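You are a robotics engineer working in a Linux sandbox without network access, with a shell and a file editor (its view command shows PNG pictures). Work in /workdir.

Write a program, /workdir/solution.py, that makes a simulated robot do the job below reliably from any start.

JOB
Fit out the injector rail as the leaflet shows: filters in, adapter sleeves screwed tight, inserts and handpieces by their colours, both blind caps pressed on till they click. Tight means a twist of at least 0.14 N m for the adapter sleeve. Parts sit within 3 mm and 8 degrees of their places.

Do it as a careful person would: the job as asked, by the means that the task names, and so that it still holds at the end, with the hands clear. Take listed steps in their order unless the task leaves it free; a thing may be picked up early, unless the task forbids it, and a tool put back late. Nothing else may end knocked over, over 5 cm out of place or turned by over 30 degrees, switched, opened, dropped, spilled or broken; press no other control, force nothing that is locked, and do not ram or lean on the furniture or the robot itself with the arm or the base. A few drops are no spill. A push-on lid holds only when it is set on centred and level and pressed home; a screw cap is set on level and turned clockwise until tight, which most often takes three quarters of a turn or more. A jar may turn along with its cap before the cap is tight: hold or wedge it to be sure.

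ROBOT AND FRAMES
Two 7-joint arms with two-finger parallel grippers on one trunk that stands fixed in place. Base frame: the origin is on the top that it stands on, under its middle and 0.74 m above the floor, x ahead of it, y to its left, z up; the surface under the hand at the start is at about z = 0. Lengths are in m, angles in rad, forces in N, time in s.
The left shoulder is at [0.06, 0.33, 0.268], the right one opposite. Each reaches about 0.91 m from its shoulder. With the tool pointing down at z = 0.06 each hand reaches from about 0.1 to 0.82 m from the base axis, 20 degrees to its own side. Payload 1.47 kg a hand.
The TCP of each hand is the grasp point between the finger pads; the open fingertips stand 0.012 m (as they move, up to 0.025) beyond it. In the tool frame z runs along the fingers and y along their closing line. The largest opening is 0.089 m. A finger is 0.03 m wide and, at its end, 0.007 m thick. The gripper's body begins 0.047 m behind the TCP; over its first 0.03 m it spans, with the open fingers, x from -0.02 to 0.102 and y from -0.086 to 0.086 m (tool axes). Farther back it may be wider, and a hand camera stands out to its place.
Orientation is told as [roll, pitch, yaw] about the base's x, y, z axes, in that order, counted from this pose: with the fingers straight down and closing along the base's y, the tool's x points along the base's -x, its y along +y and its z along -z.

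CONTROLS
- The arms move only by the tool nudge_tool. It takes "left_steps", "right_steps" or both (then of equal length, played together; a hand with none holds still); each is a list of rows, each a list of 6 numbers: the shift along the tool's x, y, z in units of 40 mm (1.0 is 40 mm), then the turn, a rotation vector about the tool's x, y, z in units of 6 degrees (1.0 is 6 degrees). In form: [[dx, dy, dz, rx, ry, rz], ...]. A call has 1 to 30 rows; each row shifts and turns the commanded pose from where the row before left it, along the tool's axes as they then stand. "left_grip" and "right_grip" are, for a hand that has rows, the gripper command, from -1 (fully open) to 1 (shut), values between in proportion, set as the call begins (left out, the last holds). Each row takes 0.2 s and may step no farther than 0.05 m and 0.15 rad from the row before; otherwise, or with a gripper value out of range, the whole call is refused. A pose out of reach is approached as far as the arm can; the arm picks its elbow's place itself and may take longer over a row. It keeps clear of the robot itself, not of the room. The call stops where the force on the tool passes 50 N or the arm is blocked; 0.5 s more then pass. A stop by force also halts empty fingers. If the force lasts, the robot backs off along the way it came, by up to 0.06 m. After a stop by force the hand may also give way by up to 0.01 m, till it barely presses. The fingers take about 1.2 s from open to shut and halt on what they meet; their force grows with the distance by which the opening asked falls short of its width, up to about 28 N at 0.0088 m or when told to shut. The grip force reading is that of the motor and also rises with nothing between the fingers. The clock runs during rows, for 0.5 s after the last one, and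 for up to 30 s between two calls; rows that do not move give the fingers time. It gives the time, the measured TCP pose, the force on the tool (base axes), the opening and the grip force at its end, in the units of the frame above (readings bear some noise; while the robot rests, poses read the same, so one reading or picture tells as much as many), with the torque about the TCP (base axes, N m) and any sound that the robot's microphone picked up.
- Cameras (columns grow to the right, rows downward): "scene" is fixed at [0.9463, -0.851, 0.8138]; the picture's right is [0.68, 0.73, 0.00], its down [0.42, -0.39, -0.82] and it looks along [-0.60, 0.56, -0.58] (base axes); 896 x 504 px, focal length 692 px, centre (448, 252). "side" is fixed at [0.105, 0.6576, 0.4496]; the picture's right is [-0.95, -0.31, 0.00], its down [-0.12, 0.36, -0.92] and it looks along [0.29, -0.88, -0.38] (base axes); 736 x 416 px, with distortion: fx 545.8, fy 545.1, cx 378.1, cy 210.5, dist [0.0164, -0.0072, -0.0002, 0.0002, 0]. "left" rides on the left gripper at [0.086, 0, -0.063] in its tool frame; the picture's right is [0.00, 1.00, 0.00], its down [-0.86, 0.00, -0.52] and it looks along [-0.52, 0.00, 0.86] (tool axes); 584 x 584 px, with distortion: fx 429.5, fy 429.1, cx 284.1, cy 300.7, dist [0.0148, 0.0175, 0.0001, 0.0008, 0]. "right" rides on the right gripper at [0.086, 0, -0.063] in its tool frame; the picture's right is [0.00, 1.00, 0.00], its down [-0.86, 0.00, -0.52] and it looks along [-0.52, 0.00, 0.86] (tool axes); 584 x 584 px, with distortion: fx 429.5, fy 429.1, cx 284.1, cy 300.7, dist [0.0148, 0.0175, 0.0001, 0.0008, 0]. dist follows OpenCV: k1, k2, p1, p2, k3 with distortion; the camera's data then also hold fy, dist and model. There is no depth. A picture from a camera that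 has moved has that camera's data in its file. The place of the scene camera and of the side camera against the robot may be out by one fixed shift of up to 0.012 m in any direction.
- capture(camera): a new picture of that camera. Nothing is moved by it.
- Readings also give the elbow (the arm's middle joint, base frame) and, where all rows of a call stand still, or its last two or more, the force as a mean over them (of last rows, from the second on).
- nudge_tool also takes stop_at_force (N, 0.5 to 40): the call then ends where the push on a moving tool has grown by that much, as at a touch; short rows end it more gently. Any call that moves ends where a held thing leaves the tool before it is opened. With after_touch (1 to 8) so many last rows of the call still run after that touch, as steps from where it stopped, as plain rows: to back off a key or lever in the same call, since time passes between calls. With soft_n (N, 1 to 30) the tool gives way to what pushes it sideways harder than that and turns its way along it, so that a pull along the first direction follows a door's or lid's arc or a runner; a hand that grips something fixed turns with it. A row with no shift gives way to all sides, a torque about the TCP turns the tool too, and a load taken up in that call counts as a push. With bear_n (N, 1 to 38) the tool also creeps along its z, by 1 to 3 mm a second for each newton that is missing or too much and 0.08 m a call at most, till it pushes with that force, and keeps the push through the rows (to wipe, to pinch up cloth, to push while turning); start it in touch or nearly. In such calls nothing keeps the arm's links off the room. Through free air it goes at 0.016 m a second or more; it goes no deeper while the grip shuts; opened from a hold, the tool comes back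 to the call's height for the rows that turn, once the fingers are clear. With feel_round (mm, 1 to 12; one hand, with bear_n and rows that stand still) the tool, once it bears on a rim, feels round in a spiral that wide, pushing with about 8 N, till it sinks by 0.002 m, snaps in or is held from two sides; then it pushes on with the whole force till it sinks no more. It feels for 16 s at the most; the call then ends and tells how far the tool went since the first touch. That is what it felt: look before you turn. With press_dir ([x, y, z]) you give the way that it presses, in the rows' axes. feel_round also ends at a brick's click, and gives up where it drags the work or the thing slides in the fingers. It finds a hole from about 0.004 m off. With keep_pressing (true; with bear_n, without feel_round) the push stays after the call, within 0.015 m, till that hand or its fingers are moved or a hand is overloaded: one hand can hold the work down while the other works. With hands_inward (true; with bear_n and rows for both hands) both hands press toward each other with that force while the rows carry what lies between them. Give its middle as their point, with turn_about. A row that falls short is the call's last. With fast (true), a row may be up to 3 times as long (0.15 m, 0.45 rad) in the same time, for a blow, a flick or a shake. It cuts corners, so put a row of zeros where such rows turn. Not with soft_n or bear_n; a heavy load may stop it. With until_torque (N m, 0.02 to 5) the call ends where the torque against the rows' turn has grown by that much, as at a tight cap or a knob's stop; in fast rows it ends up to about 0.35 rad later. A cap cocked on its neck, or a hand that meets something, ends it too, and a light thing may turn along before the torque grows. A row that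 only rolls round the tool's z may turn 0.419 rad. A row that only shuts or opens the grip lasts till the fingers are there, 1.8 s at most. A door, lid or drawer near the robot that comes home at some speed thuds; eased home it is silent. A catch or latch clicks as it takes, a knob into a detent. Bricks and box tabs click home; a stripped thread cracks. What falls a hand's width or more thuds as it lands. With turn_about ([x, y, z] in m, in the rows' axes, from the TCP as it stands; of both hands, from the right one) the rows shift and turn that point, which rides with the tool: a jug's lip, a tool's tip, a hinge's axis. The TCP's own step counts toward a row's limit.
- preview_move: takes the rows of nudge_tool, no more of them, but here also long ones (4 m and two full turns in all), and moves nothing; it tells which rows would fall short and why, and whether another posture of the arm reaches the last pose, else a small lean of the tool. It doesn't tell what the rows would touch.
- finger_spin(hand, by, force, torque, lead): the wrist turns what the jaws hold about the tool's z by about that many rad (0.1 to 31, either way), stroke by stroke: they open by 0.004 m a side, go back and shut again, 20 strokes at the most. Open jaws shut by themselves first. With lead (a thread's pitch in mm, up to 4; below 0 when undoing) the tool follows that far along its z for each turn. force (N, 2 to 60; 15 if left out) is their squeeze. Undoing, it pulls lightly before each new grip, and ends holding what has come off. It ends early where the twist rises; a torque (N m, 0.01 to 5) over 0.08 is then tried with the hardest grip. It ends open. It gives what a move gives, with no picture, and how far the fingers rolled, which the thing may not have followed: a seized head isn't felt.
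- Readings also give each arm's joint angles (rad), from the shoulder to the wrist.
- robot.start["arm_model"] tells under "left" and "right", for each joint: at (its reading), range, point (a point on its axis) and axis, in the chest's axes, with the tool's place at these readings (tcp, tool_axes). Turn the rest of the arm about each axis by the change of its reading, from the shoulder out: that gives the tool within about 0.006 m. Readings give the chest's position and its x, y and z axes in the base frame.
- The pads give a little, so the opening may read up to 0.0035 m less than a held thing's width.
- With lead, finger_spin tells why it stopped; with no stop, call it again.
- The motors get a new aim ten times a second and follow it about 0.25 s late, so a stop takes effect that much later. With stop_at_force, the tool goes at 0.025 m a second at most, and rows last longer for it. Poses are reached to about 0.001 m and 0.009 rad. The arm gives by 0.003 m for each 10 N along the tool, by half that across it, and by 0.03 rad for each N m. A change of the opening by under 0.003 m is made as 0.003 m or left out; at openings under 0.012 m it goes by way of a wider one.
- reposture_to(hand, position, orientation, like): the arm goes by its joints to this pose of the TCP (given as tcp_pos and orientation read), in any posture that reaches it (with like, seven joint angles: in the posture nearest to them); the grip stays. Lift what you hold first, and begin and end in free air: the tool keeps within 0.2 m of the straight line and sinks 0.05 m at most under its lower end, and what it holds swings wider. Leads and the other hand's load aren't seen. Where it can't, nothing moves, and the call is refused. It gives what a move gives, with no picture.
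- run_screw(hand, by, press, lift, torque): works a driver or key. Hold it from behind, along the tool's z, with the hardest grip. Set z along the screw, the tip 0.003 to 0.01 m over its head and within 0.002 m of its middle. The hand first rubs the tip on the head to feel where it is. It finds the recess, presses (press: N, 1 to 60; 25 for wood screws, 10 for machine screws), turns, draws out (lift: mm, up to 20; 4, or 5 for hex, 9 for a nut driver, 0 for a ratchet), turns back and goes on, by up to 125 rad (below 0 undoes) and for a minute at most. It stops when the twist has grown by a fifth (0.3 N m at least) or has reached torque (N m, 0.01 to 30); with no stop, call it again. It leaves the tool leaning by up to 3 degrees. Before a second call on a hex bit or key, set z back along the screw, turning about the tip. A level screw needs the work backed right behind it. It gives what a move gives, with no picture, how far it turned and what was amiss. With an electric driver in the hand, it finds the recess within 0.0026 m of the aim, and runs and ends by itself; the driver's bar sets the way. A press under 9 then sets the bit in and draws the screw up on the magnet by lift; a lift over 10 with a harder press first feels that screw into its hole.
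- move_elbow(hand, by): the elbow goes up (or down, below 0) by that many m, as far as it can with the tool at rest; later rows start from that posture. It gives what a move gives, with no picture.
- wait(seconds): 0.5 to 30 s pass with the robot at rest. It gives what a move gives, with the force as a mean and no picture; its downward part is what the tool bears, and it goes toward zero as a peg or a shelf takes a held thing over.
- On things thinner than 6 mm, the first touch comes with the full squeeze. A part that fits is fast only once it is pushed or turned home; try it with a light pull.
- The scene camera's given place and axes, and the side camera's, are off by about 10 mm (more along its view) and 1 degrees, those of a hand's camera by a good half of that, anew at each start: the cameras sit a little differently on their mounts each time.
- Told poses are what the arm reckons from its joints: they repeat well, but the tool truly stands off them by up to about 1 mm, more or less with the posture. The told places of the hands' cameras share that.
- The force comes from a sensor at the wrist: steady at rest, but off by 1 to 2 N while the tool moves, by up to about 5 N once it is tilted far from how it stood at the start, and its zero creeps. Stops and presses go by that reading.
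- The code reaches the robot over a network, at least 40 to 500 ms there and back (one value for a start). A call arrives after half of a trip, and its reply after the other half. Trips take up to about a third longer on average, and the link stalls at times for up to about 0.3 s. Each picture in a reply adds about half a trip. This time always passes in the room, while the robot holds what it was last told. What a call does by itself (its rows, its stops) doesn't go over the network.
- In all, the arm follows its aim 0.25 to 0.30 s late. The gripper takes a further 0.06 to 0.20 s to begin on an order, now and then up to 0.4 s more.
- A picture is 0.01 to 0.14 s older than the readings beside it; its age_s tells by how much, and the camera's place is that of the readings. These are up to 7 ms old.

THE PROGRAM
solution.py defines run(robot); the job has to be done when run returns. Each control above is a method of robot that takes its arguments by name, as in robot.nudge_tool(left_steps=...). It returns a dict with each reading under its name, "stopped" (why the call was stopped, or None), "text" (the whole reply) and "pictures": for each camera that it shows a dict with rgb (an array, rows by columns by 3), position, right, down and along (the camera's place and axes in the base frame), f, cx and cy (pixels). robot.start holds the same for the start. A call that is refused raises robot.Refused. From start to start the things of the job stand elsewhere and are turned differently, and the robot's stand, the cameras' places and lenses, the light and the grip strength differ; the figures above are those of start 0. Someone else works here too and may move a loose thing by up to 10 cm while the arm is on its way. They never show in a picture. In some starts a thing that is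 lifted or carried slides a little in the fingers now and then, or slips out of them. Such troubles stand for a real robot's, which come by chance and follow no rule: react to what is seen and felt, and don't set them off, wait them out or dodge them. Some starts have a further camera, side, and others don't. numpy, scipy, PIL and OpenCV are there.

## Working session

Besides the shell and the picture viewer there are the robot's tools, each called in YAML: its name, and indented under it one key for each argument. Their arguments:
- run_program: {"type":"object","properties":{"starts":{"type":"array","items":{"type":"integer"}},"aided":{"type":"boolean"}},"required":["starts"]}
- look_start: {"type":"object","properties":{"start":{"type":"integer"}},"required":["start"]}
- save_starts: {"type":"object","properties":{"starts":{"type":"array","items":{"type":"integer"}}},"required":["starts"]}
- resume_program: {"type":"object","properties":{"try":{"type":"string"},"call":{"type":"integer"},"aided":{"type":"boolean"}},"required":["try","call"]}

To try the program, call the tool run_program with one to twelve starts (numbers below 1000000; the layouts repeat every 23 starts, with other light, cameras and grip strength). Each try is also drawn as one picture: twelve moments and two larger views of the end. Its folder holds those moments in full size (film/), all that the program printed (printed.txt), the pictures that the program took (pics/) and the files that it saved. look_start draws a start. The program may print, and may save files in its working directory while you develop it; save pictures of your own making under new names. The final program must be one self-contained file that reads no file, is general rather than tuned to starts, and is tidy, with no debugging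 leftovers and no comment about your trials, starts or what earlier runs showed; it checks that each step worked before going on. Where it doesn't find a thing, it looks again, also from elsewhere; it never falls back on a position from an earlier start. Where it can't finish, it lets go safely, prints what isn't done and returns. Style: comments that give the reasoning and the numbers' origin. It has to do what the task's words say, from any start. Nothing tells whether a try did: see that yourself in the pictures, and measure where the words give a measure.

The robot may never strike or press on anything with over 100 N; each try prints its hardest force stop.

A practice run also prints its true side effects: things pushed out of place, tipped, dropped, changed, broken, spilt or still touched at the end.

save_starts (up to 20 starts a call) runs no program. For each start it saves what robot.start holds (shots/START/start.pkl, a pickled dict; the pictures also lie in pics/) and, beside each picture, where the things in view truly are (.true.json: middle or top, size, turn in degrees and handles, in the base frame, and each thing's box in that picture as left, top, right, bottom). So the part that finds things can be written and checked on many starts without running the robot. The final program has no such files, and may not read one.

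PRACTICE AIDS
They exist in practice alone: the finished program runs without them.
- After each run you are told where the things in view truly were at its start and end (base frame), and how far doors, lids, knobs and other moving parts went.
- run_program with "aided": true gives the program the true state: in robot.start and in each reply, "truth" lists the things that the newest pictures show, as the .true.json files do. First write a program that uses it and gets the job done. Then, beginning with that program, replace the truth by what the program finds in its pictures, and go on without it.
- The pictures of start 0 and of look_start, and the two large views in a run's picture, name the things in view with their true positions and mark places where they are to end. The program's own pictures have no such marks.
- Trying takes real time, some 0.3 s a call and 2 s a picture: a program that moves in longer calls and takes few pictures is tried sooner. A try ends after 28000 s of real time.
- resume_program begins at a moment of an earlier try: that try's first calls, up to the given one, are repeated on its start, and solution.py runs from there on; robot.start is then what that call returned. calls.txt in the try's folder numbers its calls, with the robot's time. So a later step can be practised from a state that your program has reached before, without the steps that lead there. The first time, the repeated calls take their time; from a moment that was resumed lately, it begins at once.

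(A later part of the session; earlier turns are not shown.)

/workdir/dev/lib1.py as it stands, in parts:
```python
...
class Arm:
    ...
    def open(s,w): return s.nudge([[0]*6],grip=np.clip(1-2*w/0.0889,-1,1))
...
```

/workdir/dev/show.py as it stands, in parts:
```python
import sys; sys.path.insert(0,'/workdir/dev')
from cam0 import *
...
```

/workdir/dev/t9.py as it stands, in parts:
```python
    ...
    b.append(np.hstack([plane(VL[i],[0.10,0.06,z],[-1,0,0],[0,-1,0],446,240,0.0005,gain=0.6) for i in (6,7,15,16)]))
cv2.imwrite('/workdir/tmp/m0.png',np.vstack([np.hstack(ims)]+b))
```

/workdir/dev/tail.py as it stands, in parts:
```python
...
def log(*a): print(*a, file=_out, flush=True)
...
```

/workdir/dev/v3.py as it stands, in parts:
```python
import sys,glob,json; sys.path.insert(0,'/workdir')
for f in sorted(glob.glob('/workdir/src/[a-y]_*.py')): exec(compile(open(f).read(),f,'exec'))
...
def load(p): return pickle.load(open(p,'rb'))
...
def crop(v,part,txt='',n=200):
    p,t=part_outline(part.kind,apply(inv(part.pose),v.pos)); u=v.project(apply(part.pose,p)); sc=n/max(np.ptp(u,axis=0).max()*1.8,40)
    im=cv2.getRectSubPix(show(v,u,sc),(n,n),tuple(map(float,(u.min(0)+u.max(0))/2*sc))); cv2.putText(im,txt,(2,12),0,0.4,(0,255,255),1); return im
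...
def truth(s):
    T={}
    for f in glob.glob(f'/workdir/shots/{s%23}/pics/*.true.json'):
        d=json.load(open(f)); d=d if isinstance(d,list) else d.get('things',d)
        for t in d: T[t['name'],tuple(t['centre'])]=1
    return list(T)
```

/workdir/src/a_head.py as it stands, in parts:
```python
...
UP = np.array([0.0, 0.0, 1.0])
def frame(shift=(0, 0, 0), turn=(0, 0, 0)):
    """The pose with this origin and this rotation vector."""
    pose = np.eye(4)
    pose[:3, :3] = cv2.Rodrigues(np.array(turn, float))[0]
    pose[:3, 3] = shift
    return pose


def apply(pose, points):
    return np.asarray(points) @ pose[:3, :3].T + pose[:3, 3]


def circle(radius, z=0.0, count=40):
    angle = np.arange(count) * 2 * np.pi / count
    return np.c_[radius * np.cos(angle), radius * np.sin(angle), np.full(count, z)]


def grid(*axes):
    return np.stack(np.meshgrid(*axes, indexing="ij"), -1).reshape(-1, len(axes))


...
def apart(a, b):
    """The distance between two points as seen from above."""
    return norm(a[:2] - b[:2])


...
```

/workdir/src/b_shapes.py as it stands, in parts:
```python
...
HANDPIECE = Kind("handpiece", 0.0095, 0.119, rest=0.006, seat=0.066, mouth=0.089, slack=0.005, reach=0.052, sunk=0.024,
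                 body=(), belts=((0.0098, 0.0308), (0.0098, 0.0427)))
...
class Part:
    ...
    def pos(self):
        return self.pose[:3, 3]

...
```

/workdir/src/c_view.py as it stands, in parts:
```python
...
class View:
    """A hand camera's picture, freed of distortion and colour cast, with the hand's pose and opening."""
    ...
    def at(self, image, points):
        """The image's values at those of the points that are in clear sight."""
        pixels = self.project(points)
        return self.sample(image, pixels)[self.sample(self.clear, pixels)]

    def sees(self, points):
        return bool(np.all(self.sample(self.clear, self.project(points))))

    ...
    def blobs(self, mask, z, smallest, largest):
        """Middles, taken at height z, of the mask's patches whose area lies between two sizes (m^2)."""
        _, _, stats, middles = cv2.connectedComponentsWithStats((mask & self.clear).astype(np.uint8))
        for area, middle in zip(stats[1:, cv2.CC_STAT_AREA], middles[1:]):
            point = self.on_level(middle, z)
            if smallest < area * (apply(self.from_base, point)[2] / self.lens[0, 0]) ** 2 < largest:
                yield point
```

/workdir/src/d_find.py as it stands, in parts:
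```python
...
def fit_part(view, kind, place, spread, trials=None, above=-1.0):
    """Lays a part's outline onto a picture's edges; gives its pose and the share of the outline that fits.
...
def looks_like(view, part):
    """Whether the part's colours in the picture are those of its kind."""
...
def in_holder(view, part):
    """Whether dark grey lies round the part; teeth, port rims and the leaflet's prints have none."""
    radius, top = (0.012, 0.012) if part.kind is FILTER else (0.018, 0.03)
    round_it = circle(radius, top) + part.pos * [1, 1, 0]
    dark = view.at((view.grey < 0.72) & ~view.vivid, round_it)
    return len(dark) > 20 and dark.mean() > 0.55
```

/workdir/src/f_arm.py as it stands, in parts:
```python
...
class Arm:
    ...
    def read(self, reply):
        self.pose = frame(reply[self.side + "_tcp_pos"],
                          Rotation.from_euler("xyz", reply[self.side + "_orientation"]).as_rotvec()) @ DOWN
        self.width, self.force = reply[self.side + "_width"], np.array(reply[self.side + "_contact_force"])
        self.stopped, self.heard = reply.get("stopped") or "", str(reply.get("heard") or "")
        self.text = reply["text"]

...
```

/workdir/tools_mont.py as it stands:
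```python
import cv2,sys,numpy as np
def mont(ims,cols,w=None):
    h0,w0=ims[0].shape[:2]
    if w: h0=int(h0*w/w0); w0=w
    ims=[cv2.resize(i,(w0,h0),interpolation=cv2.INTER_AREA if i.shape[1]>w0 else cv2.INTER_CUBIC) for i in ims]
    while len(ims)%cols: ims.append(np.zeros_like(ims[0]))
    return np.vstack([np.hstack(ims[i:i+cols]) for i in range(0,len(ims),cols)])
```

run_program:
  starts: [0,5,13,22,8,17]

```text
start 0: the program ran to its end; ended at 94 s after 54 calls; force stops 0; side effects: none; picture: runs/010_start0/film.png
truly, at the start (base frame, m): ceramic filter middle [0.395, 0.201, 0.016], turned -90.0 degrees; red insert middle [0.183, -0.343, 0.013], turned -77.0 degrees; red-banded handpiece middle [0.382, -0.389, 0.063], turned -180.0 degrees; ceramic filter middle [0.395, 0.157, 0.016], turned -90.0 degrees; blue insert middle [0.192, -0.426, 0.013], turned -68.0 degrees; blue-banded handpiece middle [0.382, -0.493, 0.066], turned 180.0 degrees; ceramic filter middle [0.395, 0.113, 0.016], turned -90.0 degrees; green insert middle [0.194, -0.481, 0.013], turned -95.0 degrees; green-banded handpiece middle [0.385, -0.337, 0.066], turned -180.0 degrees; ceramic filter middle [0.395, 0.069, 0.016], turned -90.0 degrees; yellow insert middle [0.272, -0.473, 0.013], turned -80.0 degrees; yellow-banded handpiece middle [0.382, -0.441, 0.06], turned -180.0 degrees; adapter sleeve middle [0.259, 0.065, 0.022], turned -127.0 degrees; adapter sleeve middle [0.197, 0.113, 0.022], turned -116.0 degrees; adapter sleeve middle [0.184, 0.025, 0.022], turned -63.0 degrees; adapter sleeve middle [0.338, 0.093, 0.022], turned -74.0 degrees
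truly, at the end (base frame, m): ceramic filter middle [0.395, 0.201, 0.016], turned -90.0 degrees; red insert middle [0.183, -0.343, 0.013], turned -77.0 degrees; red-banded handpiece middle [0.382, -0.389, 0.063], turned -180.0 degrees; ceramic filter middle [0.395, 0.157, 0.016], turned -90.0 degrees; blue insert middle [0.192, -0.426, 0.013], turned -68.0 degrees; blue-banded handpiece middle [0.382, -0.493, 0.066], turned 180.0 degrees; ceramic filter middle [0.395, 0.113, 0.016], turned -90.0 degrees; green insert middle [0.194, -0.481, 0.013], turned -95.0 degrees; green-banded handpiece middle [0.385, -0.337, 0.066], turned -180.0 degrees; ceramic filter middle [0.395, 0.069, 0.016], turned -90.0 degrees; yellow insert middle [0.272, -0.473, 0.013], turned -80.0 degrees; yellow-banded handpiece middle [0.382, -0.441, 0.06], turned -180.0 degrees; adapter sleeve middle [0.259, 0.065, 0.022], turned -127.0 degrees; adapter sleeve middle [0.197, 0.113, 0.022], turned -116.0 degrees; adapter sleeve middle [0.184, 0.025, 0.022], turned -63.0 degrees; adapter sleeve middle [0.338, 0.093, 0.022], turned -74.0 degrees

start 5: the program ran to its end; ended at 93 s after 54 calls; force stops 0; side effects: none; picture: runs/010_start5/film.png
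truly, at the start (base frame, m): ceramic filter middle [0.395, 0.201, 0.016], turned -90.0 degrees; red insert middle [0.195, -0.329, 0.013], turned -99.0 degrees; red-banded handpiece middle [0.382, -0.389, 0.063], turned -180.0 degrees; ceramic filter middle [0.395, 0.157, 0.016], turned -90.0 degrees; blue insert middle [0.258, -0.364, 0.013], turned -99.0 degrees; blue-banded handpiece middle [0.382, -0.493, 0.066], turned 180.0 degrees; ceramic filter middle [0.395, 0.113, 0.016], turned -90.0 degrees; green insert middle [0.302, -0.465, 0.013], turned -121.0 degrees; green-banded handpiece middle [0.385, -0.337, 0.066], turned -180.0 degrees; ceramic filter middle [0.395, 0.069, 0.016], turned -90.0 degrees; yellow insert middle [0.135, -0.402, 0.013], turned -129.0 degrees; yellow-banded handpiece middle [0.382, -0.441, 0.06], turned -180.0 degrees; adapter sleeve middle [0.239, 0.078, 0.022], turned -80.0 degrees; adapter sleeve middle [0.145, 0.05, 0.022], turned -106.0 degrees; adapter sleeve middle [0.324, 0.07, 0.022], turned -102.0 degrees; adapter sleeve middle [0.325, 0.141, 0.022], turned -102.0 degrees
truly, at the end (base frame, m): ceramic filter middle [0.395, 0.201, 0.016], turned -90.0 degrees; red insert middle [0.195, -0.329, 0.013], turned -99.0 degrees; red-banded handpiece middle [0.382, -0.389, 0.063], turned -180.0 degrees; ceramic filter middle [0.395, 0.157, 0.016], turned -90.0 degrees; blue insert middle [0.258, -0.364, 0.013], turned -99.0 degrees; blue-banded handpiece middle [0.382, -0.493, 0.066], turned 180.0 degrees; ceramic filter middle [0.395, 0.113, 0.016], turned -90.0 degrees; green insert middle [0.302, -0.465, 0.013], turned -121.0 degrees; green-banded handpiece middle [0.385, -0.337, 0.066], turned -180.0 degrees; ceramic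 filter middle [0.395, 0.069, 0.016], turned -90.0 degrees; yellow insert middle [0.135, -0.402, 0.013], turned -129.0 degrees; yellow-banded handpiece middle [0.382, -0.441, 0.06], turned -180.0 degrees; adapter sleeve middle [0.239, 0.078, 0.022], turned -80.0 degrees; adapter sleeve middle [0.145, 0.05, 0.022], turned -106.0 degrees; adapter sleeve middle [0.324, 0.07, 0.022], turned -102.0 degrees; adapter sleeve middle [0.325, 0.141, 0.022], turned -102.0 degrees

start 13: the program ran to its end; ended at 110 s after 54 calls; force stops 0; side effects: none; picture: runs/010_start13/film.png
truly, at the start (base frame, m): ceramic filter middle [0.395, 0.201, 0.016], turned -90.0 degrees; red insert middle [0.304, -0.364, 0.013], turned -58.0 degrees; red-banded handpiece middle [0.382, -0.389, 0.063], turned -180.0 degrees; ceramic filter middle [0.395, 0.157, 0.016], turned -90.0 degrees; blue insert middle [0.195, -0.295, 0.013], turned -128.0 degrees; blue-banded handpiece middle [0.382, -0.493, 0.066], turned 180.0 degrees; ceramic filter middle [0.395, 0.113, 0.016], turned -90.0 degrees; green insert middle [0.183, -0.358, 0.013], turned -125.0 degrees; green-banded handpiece middle [0.385, -0.337, 0.066], turned -180.0 degrees; ceramic filter middle [0.395, 0.069, 0.016], turned -90.0 degrees; yellow insert middle [0.134, -0.419, 0.013], turned -92.0 degrees; yellow-banded handpiece middle [0.382, -0.441, 0.06], turned -180.0 degrees; adapter sleeve middle [0.154, 0.086, 0.022], turned -111.0 degrees; adapter sleeve middle [0.266, 0.111, 0.022], turned -112.0 degrees; adapter sleeve middle [0.389, -0.032, 0.022], turned -54.0 degrees; adapter sleeve middle [0.335, 0.217, 0.022], turned -81.0 degrees
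truly, at the end (base frame, m): ceramic filter middle [0.395, 0.201, 0.016], turned -90.0 degrees; red insert middle [0.304, -0.364, 0.013], turned -58.0 degrees; red-banded handpiece middle [0.382, -0.389, 0.063], turned -180.0 degrees; ceramic filter middle [0.395, 0.157, 0.016], turned -90.0 degrees; blue insert middle [0.195, -0.295, 0.013], turned -128.0 degrees; blue-banded handpiece middle [0.382, -0.493, 0.066], turned 180.0 degrees; ceramic filter middle [0.395, 0.113, 0.016], turned -90.0 degrees; green insert middle [0.183, -0.358, 0.013], turned -125.0 degrees; green-banded handpiece middle [0.385, -0.337, 0.066], turned -180.0 degrees; ceramic filter middle [0.395, 0.069, 0.016], turned -90.0 degrees; yellow insert middle [0.134, -0.419, 0.013], turned -92.0 degrees; yellow-banded handpiece middle [0.382, -0.441, 0.06], turned -180.0 degrees; adapter sleeve middle [0.154, 0.086, 0.022], turned -111.0 degrees; adapter sleeve middle [0.266, 0.111, 0.022], turned -112.0 degrees; adapter sleeve middle [0.389, -0.032, 0.022], turned -54.0 degrees; adapter sleeve middle [0.335, 0.217, 0.022], turned -81.0 degrees

start 22: the program ran to its end; ended at 82 s after 46 calls; force stops 0; side effects: none; picture: runs/010_start22/film.png
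truly, at the start (base frame, m): ceramic filter middle [0.563, 0.287, 0.016], turned -135.0 degrees; red insert middle [0.126, -0.045, 0.013], turned -153.0 degrees; red-banded handpiece middle [0.136, -0.121, 0.063], turned 135.0 degrees; ceramic filter middle [0.532, 0.256, 0.016], turned -135.0 degrees; blue insert middle [0.039, 0.08, 0.013], turned -145.0 degrees; blue-banded handpiece middle [0.063, -0.194, 0.066], turned 135.0 degrees; ceramic filter middle [0.501, 0.225, 0.016], turned -135.0 degrees; green insert middle [0.062, -0.117, 0.013], turned -143.0 degrees; green-banded handpiece middle [0.175, -0.086, 0.066], turned 135.0 degrees; ceramic filter middle [0.47, 0.194, 0.016], turned -135.0 degrees; yellow insert middle [-0.088, 0.01, 0.013], turned -142.0 degrees; yellow-banded handpiece middle [0.1, -0.158, 0.06], turned 135.0 degrees; adapter sleeve middle [0.349, 0.39, 0.022], turned -119.0 degrees; adapter sleeve middle [0.421, 0.403, 0.022], turned -108.0 degrees; adapter sleeve middle [0.301, 0.321, 0.022], turned -150.0 degrees; adapter sleeve middle [0.406, 0.304, 0.022], turned -134.0 degrees
truly, at the end (base frame, m): ceramic filter middle [0.563, 0.287, 0.016], turned -135.0 degrees; red insert middle [0.126, -0.045, 0.013], turned -153.0 degrees; red-banded handpiece middle [0.136, -0.121, 0.063], turned 135.0 degrees; ceramic filter middle [0.532, 0.256, 0.016], turned -135.0 degrees; blue insert middle [0.039, 0.08, 0.013], turned -145.0 degrees; blue-banded handpiece middle [0.063, -0.194, 0.066], turned 135.0 degrees; ceramic filter middle [0.501, 0.225, 0.016], turned -135.0 degrees; green insert middle [0.062, -0.117, 0.013], turned -143.0 degrees; green-banded handpiece middle [0.175, -0.086, 0.066], turned 135.0 degrees; ceramic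 filter middle [0.47, 0.194, 0.016], turned -135.0 degrees; yellow insert middle [-0.088, 0.01, 0.013], turned -142.0 degrees; yellow-banded handpiece middle [0.1, -0.158, 0.06], turned 135.0 degrees; adapter sleeve middle [0.349, 0.39, 0.022], turned -119.0 degrees; adapter sleeve middle [0.421, 0.403, 0.022], turned -108.0 degrees; adapter sleeve middle [0.301, 0.321, 0.022], turned -150.0 degrees; adapter sleeve middle [0.406, 0.304, 0.022], turned -134.0 degrees

start 8: the program ran to its end; ended at 86 s after 54 calls; force stops 0; side effects: none; picture: runs/010_start8/film.png
truly, at the start (base frame, m): ceramic filter middle [0.395, 0.201, 0.016], turned -90.0 degrees; red insert middle [0.187, -0.379, 0.013], turned -59.0 degrees; red-banded handpiece middle [0.382, -0.389, 0.063], turned -180.0 degrees; ceramic filter middle [0.395, 0.157, 0.016], turned -90.0 degrees; blue insert middle [0.26, -0.395, 0.013], turned -71.0 degrees; blue-banded handpiece middle [0.382, -0.493, 0.066], turned -180.0 degrees; ceramic filter middle [0.395, 0.113, 0.016], turned -90.0 degrees; green insert middle [0.312, -0.473, 0.013], turned -75.0 degrees; green-banded handpiece middle [0.385, -0.337, 0.066], turned -180.0 degrees; ceramic filter middle [0.395, 0.069, 0.016], turned -90.0 degrees; yellow insert middle [0.146, -0.484, 0.013], turned -128.0 degrees; yellow-banded handpiece middle [0.382, -0.441, 0.06], turned -180.0 degrees; adapter sleeve middle [0.353, -0.019, 0.022], turned -58.0 degrees; adapter sleeve middle [0.142, 0.114, 0.022], turned -67.0 degrees; adapter sleeve middle [0.236, 0.159, 0.022], turned -92.0 degrees; adapter sleeve middle [0.3, 0.209, 0.022], turned -60.0 degrees
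truly, at the end (base frame, m): ceramic filter middle [0.395, 0.201, 0.016], turned -90.0 degrees; red insert middle [0.187, -0.379, 0.013], turned -59.0 degrees; red-banded handpiece middle [0.382, -0.389, 0.063], turned -180.0 degrees; ceramic filter middle [0.395, 0.157, 0.016], turned -90.0 degrees; blue insert middle [0.26, -0.395, 0.013], turned -71.0 degrees; blue-banded handpiece middle [0.382, -0.493, 0.066], turned -180.0 degrees; ceramic filter middle [0.395, 0.113, 0.016], turned -90.0 degrees; green insert middle [0.312, -0.473, 0.013], turned -75.0 degrees; green-banded handpiece middle [0.385, -0.337, 0.066], turned -180.0 degrees; ceramic filter middle [0.395, 0.069, 0.016], turned -90.0 degrees; yellow insert middle [0.146, -0.484, 0.013], turned -128.0 degrees; yellow-banded handpiece middle [0.382, -0.441, 0.06], turned -180.0 degrees; adapter sleeve middle [0.353, -0.019, 0.022], turned -58.0 degrees; adapter sleeve middle [0.142, 0.114, 0.022], turned -67.0 degrees; adapter sleeve middle [0.236, 0.159, 0.022], turned -92.0 degrees; adapter sleeve middle [0.3, 0.209, 0.022], turned -60.0 degrees

start 17: the program ran to its end; ended at 89 s after 54 calls; force stops 0; side effects: none; picture: runs/010_start17/film.png
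truly, at the start (base frame, m): ceramic filter middle [0.395, 0.201, 0.016], turned -90.0 degrees; red insert middle [0.193, -0.327, 0.013], turned -60.0 degrees; red-banded handpiece middle [0.382, -0.389, 0.063], turned -180.0 degrees; ceramic filter middle [0.395, 0.157, 0.016], turned -90.0 degrees; blue insert middle [0.193, -0.405, 0.013], turned -94.0 degrees; blue-banded handpiece middle [0.382, -0.493, 0.066], turned 180.0 degrees; ceramic filter middle [0.394, 0.114, 0.016], turned -92.0 degrees; green insert middle [0.301, -0.435, 0.013], turned -115.0 degrees; green-banded handpiece middle [0.385, -0.337, 0.066], turned -180.0 degrees; ceramic filter middle [0.395, 0.069, 0.016], turned -100.0 degrees; yellow insert middle [0.129, -0.474, 0.013], turned -96.0 degrees; yellow-banded handpiece middle [0.382, -0.441, 0.06], turned -180.0 degrees; adapter sleeve middle [0.147, 0.075, 0.022], turned -56.0 degrees; adapter sleeve middle [0.167, 0.148, 0.022], turned -60.0 degrees; adapter sleeve middle [0.244, 0.117, 0.022], turned -65.0 degrees; adapter sleeve middle [0.314, 0.2, 0.022], turned -64.0 degrees
truly, at the end (base frame, m): ceramic filter middle [0.395, 0.201, 0.016], turned -90.0 degrees; red insert middle [0.193, -0.327, 0.013], turned -60.0 degrees; red-banded handpiece middle [0.382, -0.389, 0.063], turned -180.0 degrees; ceramic filter middle [0.395, 0.157, 0.016], turned -90.0 degrees; blue insert middle [0.193, -0.405, 0.013], turned -94.0 degrees; blue-banded handpiece middle [0.382, -0.493, 0.066], turned 180.0 degrees; ceramic filter middle [0.394, 0.114, 0.016], turned -92.0 degrees; green insert middle [0.301, -0.435, 0.013], turned -115.0 degrees; green-banded handpiece middle [0.385, -0.337, 0.066], turned -180.0 degrees; ceramic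 filter middle [0.395, 0.069, 0.016], turned -100.0 degrees; yellow insert middle [0.129, -0.474, 0.013], turned -96.0 degrees; yellow-banded handpiece middle [0.382, -0.441, 0.06], turned -180.0 degrees; adapter sleeve middle [0.147, 0.075, 0.022], turned -56.0 degrees; adapter sleeve middle [0.167, 0.148, 0.022], turned -60.0 degrees; adapter sleeve middle [0.244, 0.117, 0.022], turned -65.0 degrees; adapter sleeve middle [0.314, 0.2, 0.022], turned -64.0 degrees
```

```bash
cd /workdir; cat >> dev/v3.py <<'E'
def pic(run,n,side):
    f=f'/workdir/runs/{run}/pics/{n:03d}_{side}'; d=json.load(open(f+'.json')); d['rgb']=cv2.imread(f+'.png')[...,::-1]; return d
def runviews(run,pred=lambda l:True,final=False):
    G=load(f'/workdir/runs/{run}/log.pkl'); out=[]
    for l in G['views']:
        if pred(l):
            v=View(pic(run,l['n'],l['side']),l['hand'],l['w'],G['mounts'][l['side']] if final else l['mount']); v.l=l; v.n=l['n']; out.append(v)
    return out,G
E
cat > dev/pics.py <<'E'
import sys,glob,cv2; sys.path.insert(0,'/workdir')
from tools_mont import mont
# usage: pics.py cols width run:n,n,n run:n-n ...
ims=[]
for a in sys.argv[3:]:
    run,ns=a.split(':')
    for part in ns.split(','):
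        lo,hi=(list(map(int,part.split('-')))*2)[:2]
        for n in range(lo,hi+1):
            for f in sorted(glob.glob(f'/workdir/runs/{run}/pics/{n:03d}_*.png')):
                im=cv2.imread(f); cv2.putText(im,f'{run[4:]} {n}',(5,25),0,0.9,(0,255,255),2); ims.append(im)
cv2.imwrite('/workdir/tmp/m0.png',mont(ims,int(sys.argv[1]),int(sys.argv[2])))
E
cut -c1-190 runs/010_start13/out.txt | grep -v "look [lr]" | grep -v open_to | head -50; tail -qn1 runs/010_start*/out.txt | sed 's/ *[0-9.-]* *\]/]/g' | cut -c1-900; python3 dev/pics.py 5 390 010_start13:40-54 010_start22:33-46 010_start8:40-54
```

```text
1 1s r   [ 0.2521 -0.6819  0.3601] w 0.0887 0.1 F [ 0.2 -0.1 -0.1] q7 2.1  
2 5s r park/reposture  [ 0.2999 -0.4998  0.3595] w 0.0887 0.2 F [ 0.1 -0.1 -0.1] q7 -0.6  
3 7s l   [0.463  0.0142 0.3589] w 0.0887 0.0 F [-0.2  0.  -0.4] q7 -2.5  
4 10s l park/reposture  [0.2999 0.4997 0.3597] w 0.0887 0.1 F [-0.2 -0.3 -0.2] q7 -0.6  
5 13s l survey_rail/look_from/bring/reposture  [ 0.2596 -0.0411  0.331 ] w 0.0887 0.0 F [-0.2 -0.4  0. ] q7 -0.7  
     find_rail  -> None 0.2s
7 16s l survey_rail/look_from/bring/reposture  [0.2603 0.1596 0.3312] w 0.0887 0.1 F [-0.2 -0.5 -0.4] q7 -1.2  
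     find_rail  -> None 0.2s
9 19s l survey_rail/look_from/bring/reposture  [0.2599 0.0586 0.3309] w 0.0887 0.0 F [-0.5 -0.5 -0.2] q7 -0.9  
     find_rail  -> None 0.2s
11 22s l survey_rail/look_from/bring/reposture  [ 0.2592 -0.2213  0.3312] w 0.0887 0.1 F [-0.4 -0.2  0. ] q7 -0.4  
     find_rail  -> [ 0.2708 -0.147   0.    ]r[ 0.     0.    -0.005] 0.2s
13 26s l survey_rail/calibrate/bring/reposture  [ 0.2714 -0.1472  0.3302] w 0.0887 0.1 F [-0.2  0.1 -0.1] q7 -2.3  
15 29s l survey_rail/calibrate/reposture  [ 0.2708 -0.1471  0.1897] w 0.0887 0.1 F [-0.3 -0.3  0.2] q7 -2.3  
18 35s l survey_rail/calibrate/reposture  [ 0.271  -0.1473  0.1896] w 0.0648 0.1 F [-0.1  0.   0. ] q7 -0.8  
21 40s l survey_rail/calibrate/reposture  [ 0.2707 -0.1473  0.1896] w 0.0447 0.1 F [-0.2 -0.3 -0.3] q7 0.8  
24 46s l survey_rail/calibrate/reposture  [ 0.2711 -0.1472  0.1894] w 0.03 0.0 F [-0.3 -0.2 -0.1] q7 2.3  
     mount_and_rail  -> ([ 0.0798  0.0045 -0.0574]r[-0.437 -0.433  1.523] [ 0.2649 -0.1401  0.    ]r[0. 0. 0.]) 0.2s
27 51s l bring/park/rise  [ 0.2707 -0.1464  0.3306] w 0.0887 0.1 F [-0.4  0.   0.1] q7 2.3  
28 55s l rvey_rail/calibrate/bring/park/reposture  [0.2998 0.4998 0.3599] w 0.0887 0.1 F [-0.1  0.  -0.3] q7 -0.6  
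29 60s r survey_rail/calibrate/bring/reposture  [ 0.265  -0.1398  0.3307] w 0.0887 0.1 F [ 0.1 -0.3  0.2] q7 2.3  
31 63s r survey_rail/calibrate/reposture  [ 0.2652 -0.1404  0.1895] w 0.0887 0.0 F [ 0.4 -0.3 -0.1] q7 2.3  
34 68s r survey_rail/calibrate/reposture  [ 0.2641 -0.14    0.1897] w 0.0648 0.0 F [ 0.2 -0.1  0.2] q7 0.8  
37 74s r survey_rail/calibrate/reposture  [ 0.2653 -0.1404  0.1901] w 0.0447 0.1 F [0.1 0.  0.2] q7 -0.8  
40 79s r survey_rail/calibrate/reposture  [ 0.2653 -0.1401  0.1898] w 0.03 0.0 F [0.1 0.  0.1] q7 -2.3  
     mount_and_rail  -> ([ 0.0753  0.0032 -0.0463]r[-0.422 -0.414  1.533] [ 0.2652 -0.1401  0.    ]r[ 0.  0. -0.]) 0.2s
     read_labels  -> (red blue green yellow) 0.0s
43 84s r look_from/bring/rise  [ 0.2645 -0.1406  0.3295] w 0.0887 0.0 F [ 0.2 -0.1  0.2] q7 -2.3  
44 91s r survey_parts/look_from/bring/reposture  [ 0.2346 -0.415   0.3441] w 0.0887 0.0 F [0.3 0.  0.2] q7 2.3  
46 96s r vey_parts/look_from/bring/park/reposture  [ 0.2999 -0.5002  0.3599] w 0.0887 0.0 F [ 0.2  0.  -0.1] q7 -0.6  
47 100s l survey_parts/look_from/bring/reposture  [ 0.2307 -0.2527  0.3432] w 0.0887 0.0 F [-0.3 -0.1  0. ] q7 -1.3  
49 104s l survey_parts/look_from/bring/reposture  [ 0.2394 -0.1406  0.3427] w 0.0887 0.0 F [-0.3 -0.2 -0.2] q7 -2.0  
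51 106s l survey_parts/look_from/bring/reposture  [0.2389 0.0103 0.3432] w 0.0887 0.1 F [-0.3 -0.2  0. ] q7 -2.2  
53 109s l survey_parts/look_from/bring/reposture  [0.2394 0.1602 0.3428] w 0.0887 0.1 F [-0.1 -0.4 -0.1] q7 -2.3  
loose (<yellow insert [ 0.1344 -0.4193  0.    ] 1.00> <sleeve [ 0.576  -0.2508  0.    ] 0.52> <red handpiece [ 0.3844 -0.3894  0.006 ] 0.82> <yellow handpiece [ 0.3845 -0.4408  0.006 ] 0.94>
loose (<red handpiece [ 0.3847 -0.3882] 0.85> <sleeve [ 0.6244 -0.2092] 0.47> <yellow handpiece [ 0.3845 -0.44] 0.94> <yellow insert [ 0.2722 -0.4714] 0.98> <blue insert [ 0.1924 -0.4247] 0.99> <green insert [ 0.1936 -0.4788] 1.00> <red insert [ 0.1826 -0.341] 0.95> <cap [ 0.3175 -0.1581] 1.00> <sleeve [0.1843 0.027] 0.57> <sleeve [0.338  0.0942] 0.74> <sleeve [0.197  0.1151] 0.75> <filter [0.3948 0.1579] 0.81> <filter [0.3949 0.2018] 0.83> <filter [0.3941 0.07] 0.85> <filter [0.3946 0.1139] 0.86> <cap [ 0.3604 -0.0839] 1.00>)
loose (<yellow insert [ 0.1344 -0.4193] 1.00> <sleeve [ 0.576  -0.2508] 0.52> <red handpiece [ 0.3844 -0.3894] 0.82> <yellow handpiece [ 0.3845 -0.4408] 0.94> <green insert [ 0.183  -0.3574] 0.95> <blue insert [ 0.1954 -0.2947] 0.97> <red insert [ 0.3042 -0.3636] 1.00> <cap [ 0.3492 -0.2017] 1.00> <sleeve [0.3335 0.2168] 0.60> <sleeve [0.2651 0.1119] 0.75> <filter [0.3938 0.1133] 0.82> <sleeve [0.1543 0.0865] 0.82> <filter [0.3936 0.1572] 0.86> <sleeve [ 0.3889 -0.0318] 0.89> <filter [0.3938 0.2011] 0.92> <filter [0.3936 0.0695] 0.95> <cap [ 0.3858 -0.0944] 1.00>)
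loose (<red handpiece [ 0.3858 -0.3884] 0.84> <yellow handpiece [ 0.3858 -0.4408] 0.97> <yellow insert [ 0.1305 -0.4751] 1.00> <green insert [ 0.3022 -0.4351] 1.00> <blue insert [ 0.1941 -0.4056] 1.00> <red insert [ 0.194  -0.3274] 1.00> <sleeve [0.3144 0.2002] 0.77> <cap [ 0.3989 -0.2141] 1.00> <sleeve [0.2441 0.1167] 0.73> <sleeve [0.1479 0.0755] 0.74> <sleeve [0.1676 0.149] 0.80> <filter [0.3955 0.2013] 0.83> <filter [0.3954 0.1572] 0.83> <cap [ 0.3049 -0.0864] 0.85> <filter [0.3957 0.0694] 0.85> <filter [0.3947 0.114] 0.92>)
loose (<sleeve [ 0.3843 -0.2594] 0.48> <blue handpiece [ 0.0649 -0.1962] 0.75> <yellow handpiece [ 0.1012 -0.1586] 0.82> <blue insert [0.0391 0.0804] 0.97> <green insert [ 0.0616 -0.1151] 1.00> <red handpiece [ 0.1376 -0.1213] 0.56> <green handpiece [ 0.1747 -0.0852] 0.79> <cap [0.2385 0.0901] 0.87> <red insert [ 0.1259 -0.0439] 0.94> <sleeve [0.6708 0.4453] 0.47> <sleeve [0.4046 0.3067] 0.55> <sleeve [0.3498 0.3906] 0.71> <sleeve [0.4211 0.4038] 0.72> <sleeve [0.3019 0.3214] 0.75> <filter [0.4696 0.1943] 0.83> <filter [0.5007 0.2254] 0.88> <filter [0.5628 0.2874] 0.92> <filter [0.5317 0.2564] 0.93> <cap [0.3216 0.0876] 1.00>)
loose (<red handpiece [ 0.3858 -0.3887] 0.88> <yellow insert [ 0.1351 -0.4011] 0.94> <yellow handpiece [ 0.3846 -0.4401] 0.97> <green insert [ 0.3015 -0.4639] 1.00> <sleeve [ 0.6343 -0.1552] 0.45> <blue insert [ 0.2579 -0.3629] 0.98> <red insert [ 0.1947 -0.3277] 1.00> <sleeve [ 0.6489 -0.1053] 0.49> <cap [ 0.3329 -0.2299] 1.00> <sleeve [0.2384 0.0792] 0.49> <sleeve [0.3593 0.3896] 0.51> <sleeve [0.3229 0.1413] 0.60> <sleeve [0.3221 0.0709] 0.65> <sleeve [0.1457 0.0512] 0.66> <filter [0.3948 0.1133] 0.71> <filter [0.3951 0.2014] 0.85> <filter [0.3946 0.0695] 0.92> <filter [0.3948 0.1575] 0.96> <cap [ 0.3626 -0.0387] 1.00>)
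loose (<red handpiece [ 0.3847 -0.3893] 0.84> <yellow insert [ 0.1455 -0.4844] 1.00> <yellow handpiece [ 0.3842 -0.4406] 0.94> <green insert [ 0.3111 -0.4721] 1.00> <blue insert [ 0.2599 -0.3939] 0.88> <red insert [ 0.187  -0.3772] 0.89> <cap [ 0.3201 -0.1525] 1.00> <cap [ 0.4175 -0.1693] 1.00> <sleeve [0.2357 0.1598] 0.51> <sleeve [0.2995 0.2095] 0.64> <sleeve [ 0.3512 -0.0167] 0.68> <sleeve [0.1424 0.1154] 0.69> <filter [0.3942 0.2014] 0.88> <filter [0.3941 0.1136] 0.89> <filter [0.3941 0.1576] 0.90> <filter [0.3941 0.0697] 0.90>)
```

View /workdir/tmp/m0.png

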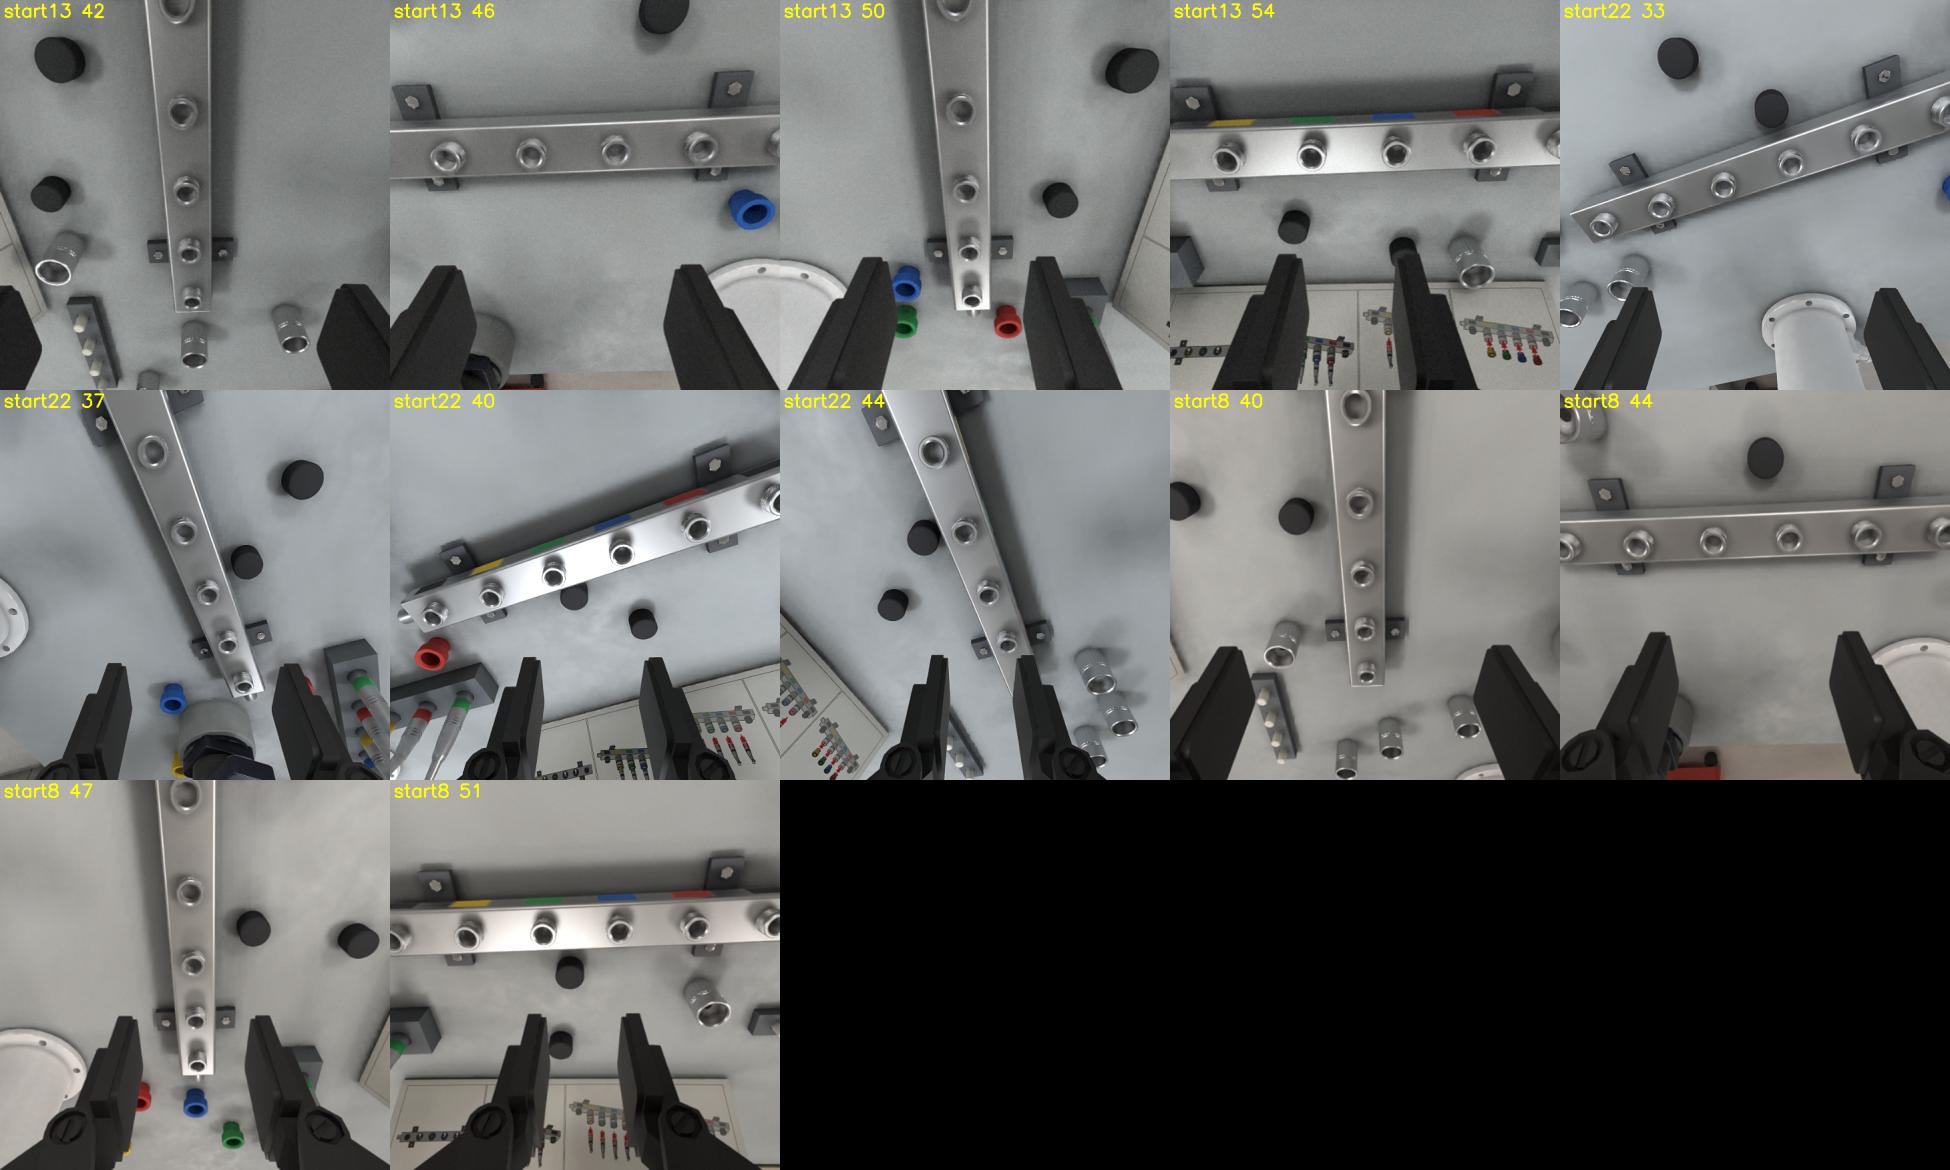

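```bash
cd /workdir; python3 - <<'E'
p='dev/v3.py'; s=open(p).read()
s=s[:s.index('def pic(')]+'''def picfiles(run): return sorted([f[:-4] for f in glob.glob(f'/workdir/runs/{run}/pics/*.png') if not f.split('/')[-1].startswith('000')],key=lambda f:int(f.split('/')[-1].split('_')[0]))
def pic(f):
    d=json.load(open(f+'.json')); d['rgb']=cv2.imread(f+'.png')[...,::-1]; return d
def runviews(run,pred=lambda l:True,final=False):
    G=load(f'/workdir/runs/{run}/log.pkl'); out=[]
    for l,f in zip(G['views'],picfiles(run)):
        if pred(l):
            v=View(pic(f),l['hand'],l['w'],G['mounts'][l['side']] if final else l['mount']); v.l=l; v.n=l['n']; out.append(v)
    return out,G
'''
open(p,'w').write(s)
E
cat > dev/pics.py <<'E'
import sys; sys.path.insert(0,'/workdir/dev')
from v3 import *
# usage: pics.py cols width run:n,n,n run:n-n ...   (call numbers as in out.txt)
ims=[]
for a in sys.argv[3:]:
    run,ns=a.split(':'); G=load(f'/workdir/runs/{run}/log.pkl')
    for part in ns.split(','):
        lo,hi=(list(map(int,part.split('-')))*2)[:2]
        for l,f in zip(G['views'],picfiles(run)):
            if lo<=l['n']<=hi:
                im=cv2.imread(f+'.png'); cv2.putText(im,f"{run[9:]}:{l['n']} {l['who'][-1]}",(5,25),0,0.9,(0,255,255),2); ims.append(im)
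cv2.imwrite('/workdir/tmp/m0.png',mont(ims,int(sys.argv[1]),int(sys.argv[2])))
E
python3 dev/pics.py 5 390 010_start13:43-54 010_start22:35-46 010_start5:43-54
```

```text
(no output)
```

View /workdir/tmp/m0.png

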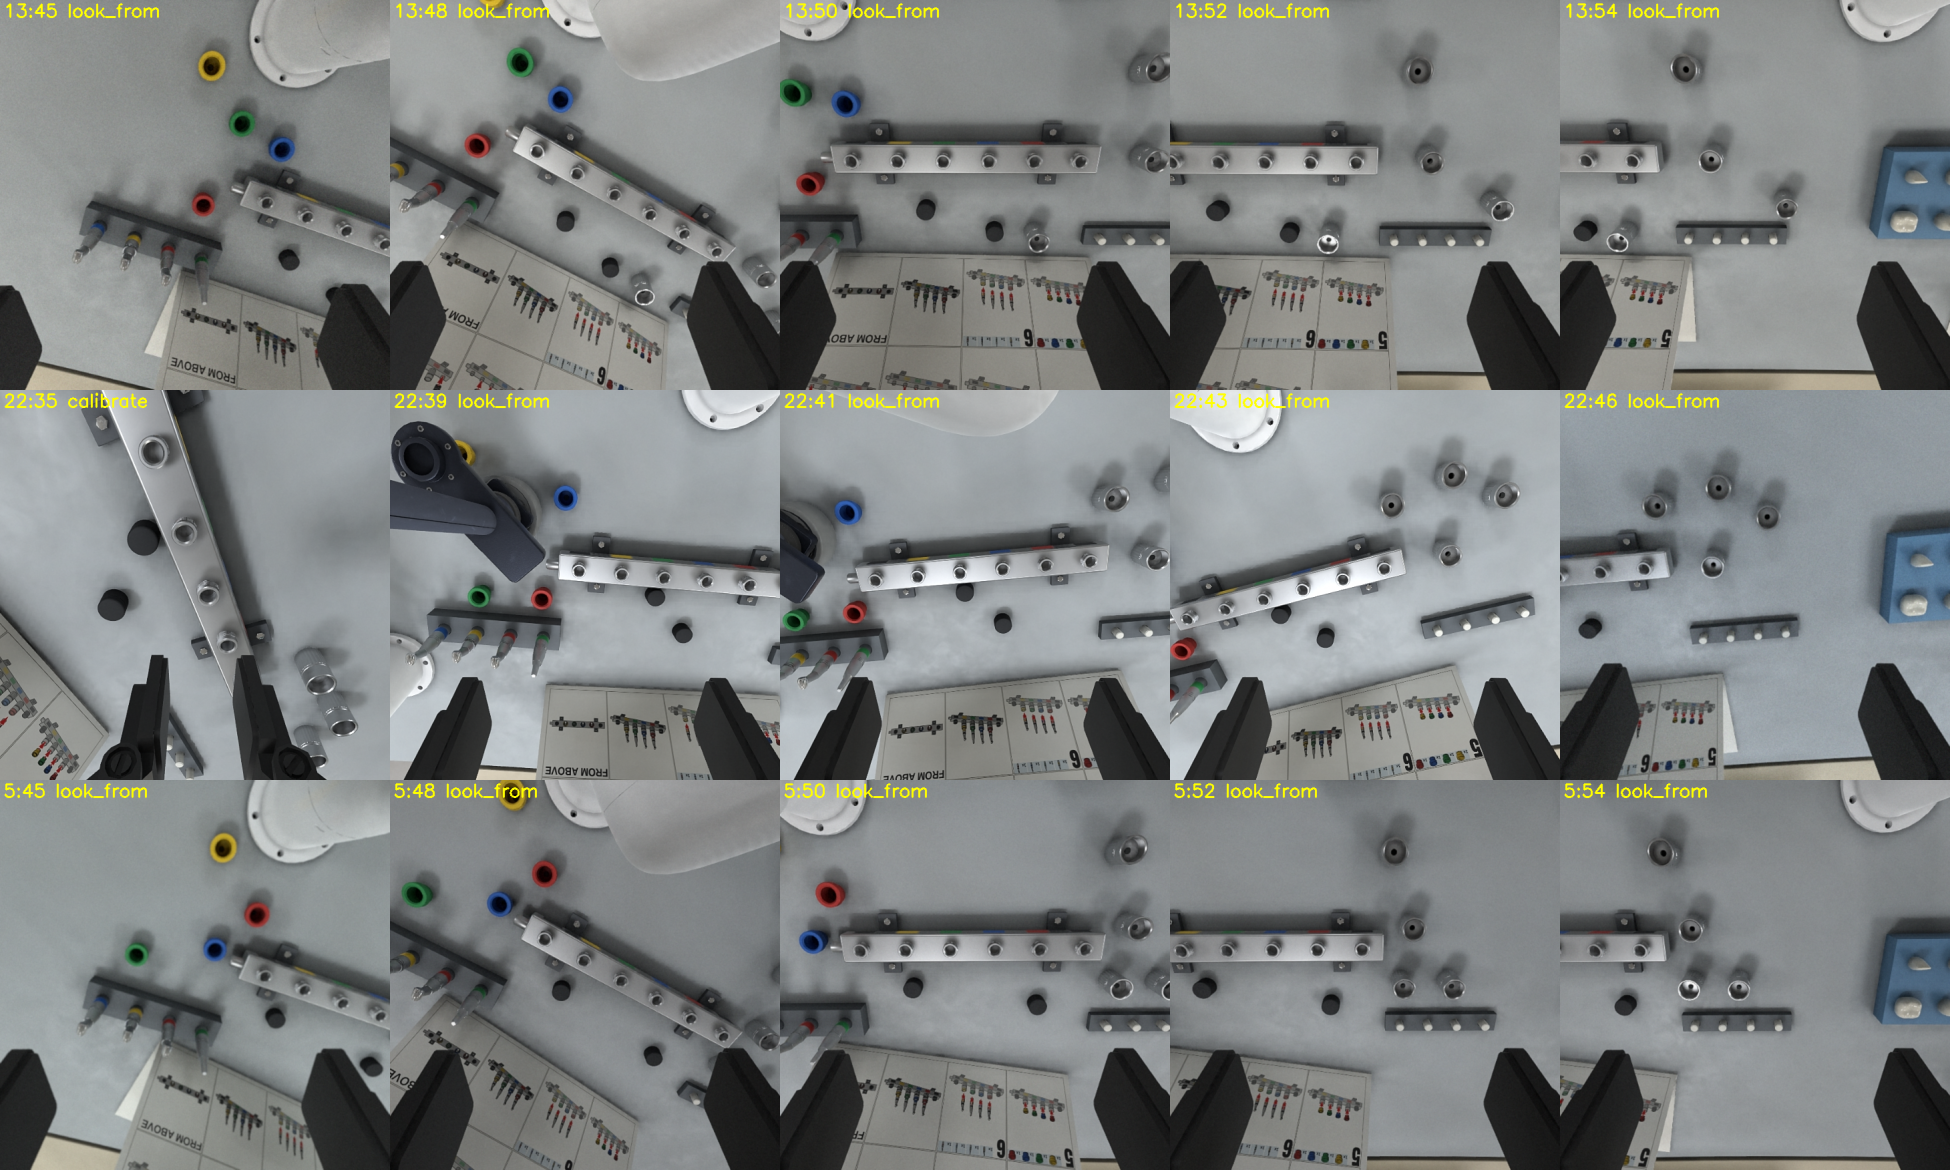

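```bash
cd /workdir/dev; cat > t12.py <<'E'
from v3 import *
ims=[]
for s in (0,5,8,13,17,22):
    V,G=runviews(f'010_start{s}',lambda l:'survey_parts' in l['who']); T=truth(s)
    for v in V[:2]:
        for name,c in T:
            if 'handpiece' in name and name[0] in 'bg':
                col=name.split('-')[0]; p=Part(HANDPIECE,col,frame([c[0]+(0.003 if col=='blue' and s!=22 else 0),c[1],0.006]))
                if not v.sees(p.pos[None]+UP*0.037): continue
                pose,score=fit_part(v,HANDPIECE,lambda x:frame([x[0],x[1],0])@p.pose,[0.01,0.01],grid(*[np.arange(-.006,.0061,.001)]*2),0.024)
                q=Part(HANDPIECE,col,pose,score); band=circle(0.0095,0.037); band=band[band[:,:2]@apply(inv(q.pose),v.pos)[:2]>0]
                rgb=v.at(v.rgb,apply(q.pose,band)); hsv=cv2.cvtColor(rgb[None],cv2.COLOR_RGB2HSV)[0]
                print(s,v.n,col,round(score,2),np.median(hsv,0),v.at(v.colours[col],apply(q.pose,band)).mean(),looks_like(v,q),in_holder(v,q),[round(apart(b,p.pos),3) for b in v.blobs(v.colours[col],0.043,2e-5,3.5e-4)])
                ims.append(crop(v,q,f'{s} {v.n}',150))
cv2.imwrite('/workdir/tmp/m0.png',mont(ims,10))
E
python3 t12.py
```

```text
0 45 blue 0.88 [216.57     0.1612   0.3209] 0.0 False True [np.float64(0.394), np.float64(0.009)]
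0 45 green 0.85 [180.0587   0.0958   0.3128] 0.0 False True [np.float64(0.009)]
0 48 green 0.79 [175.5064   0.1376   0.2544] 0.0 False True [np.float64(0.009)]
5 45 blue 0.85 [219.4896   0.1886   0.305 ] 0.0 False True [np.float64(0.392), np.float64(0.009)]
5 45 green 0.62 [164.8528   0.1051   0.3526] 0.0 False True [np.float64(0.009)]
5 48 green 0.85 [179.2929   0.1351   0.2432] 0.0 False True [np.float64(0.216), np.float64(0.009)]
8 45 blue 0.91 [219.3324   0.1602   0.2859] 0.0 False True [np.float64(0.391), np.float64(0.009)]
8 45 green 0.68 [137.6016   0.4926   0.3745] 0.6 True True [np.float64(0.01)]
8 48 green 0.82 [178.668    0.1068   0.2706] 0.0 False True [np.float64(0.01)]
13 45 blue 0.88 [218.6598   0.1561   0.3025] 0.0 False True [np.float64(0.392), np.float64(0.008)]
13 45 green 0.62 [161.7354   0.0891   0.3099] 0.0 False True [np.float64(0.209), np.float64(0.009)]
13 48 green 0.59 [137.8865   0.5574   0.4442] 0.65 True True [np.float64(0.216), np.float64(0.009)]
17 45 blue 0.88 [219.116    0.1664   0.311 ] 0.0 False True [np.float64(0.392), np.float64(0.008)]
17 45 green 0.79 [183.5054   0.0928   0.3339] 0.0 False True [np.float64(0.008)]
17 48 green 0.81 [180.9787   0.0959   0.2463] 0.0 False True [np.float64(0.216), np.float64(0.008)]
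22 39 blue 0.88 [211.9321   0.0982   0.3525] 0.0 False True [np.float64(0.399), np.float64(0.006)]
22 39 green 0.82 [179.5637   0.0884   0.3019] 0.0 False True [np.float64(0.216), np.float64(0.009)]
22 41 green 0.69 [136.0755   0.5615   0.5314] 0.7 True True [np.float64(0.223), np.float64(0.01)]
```

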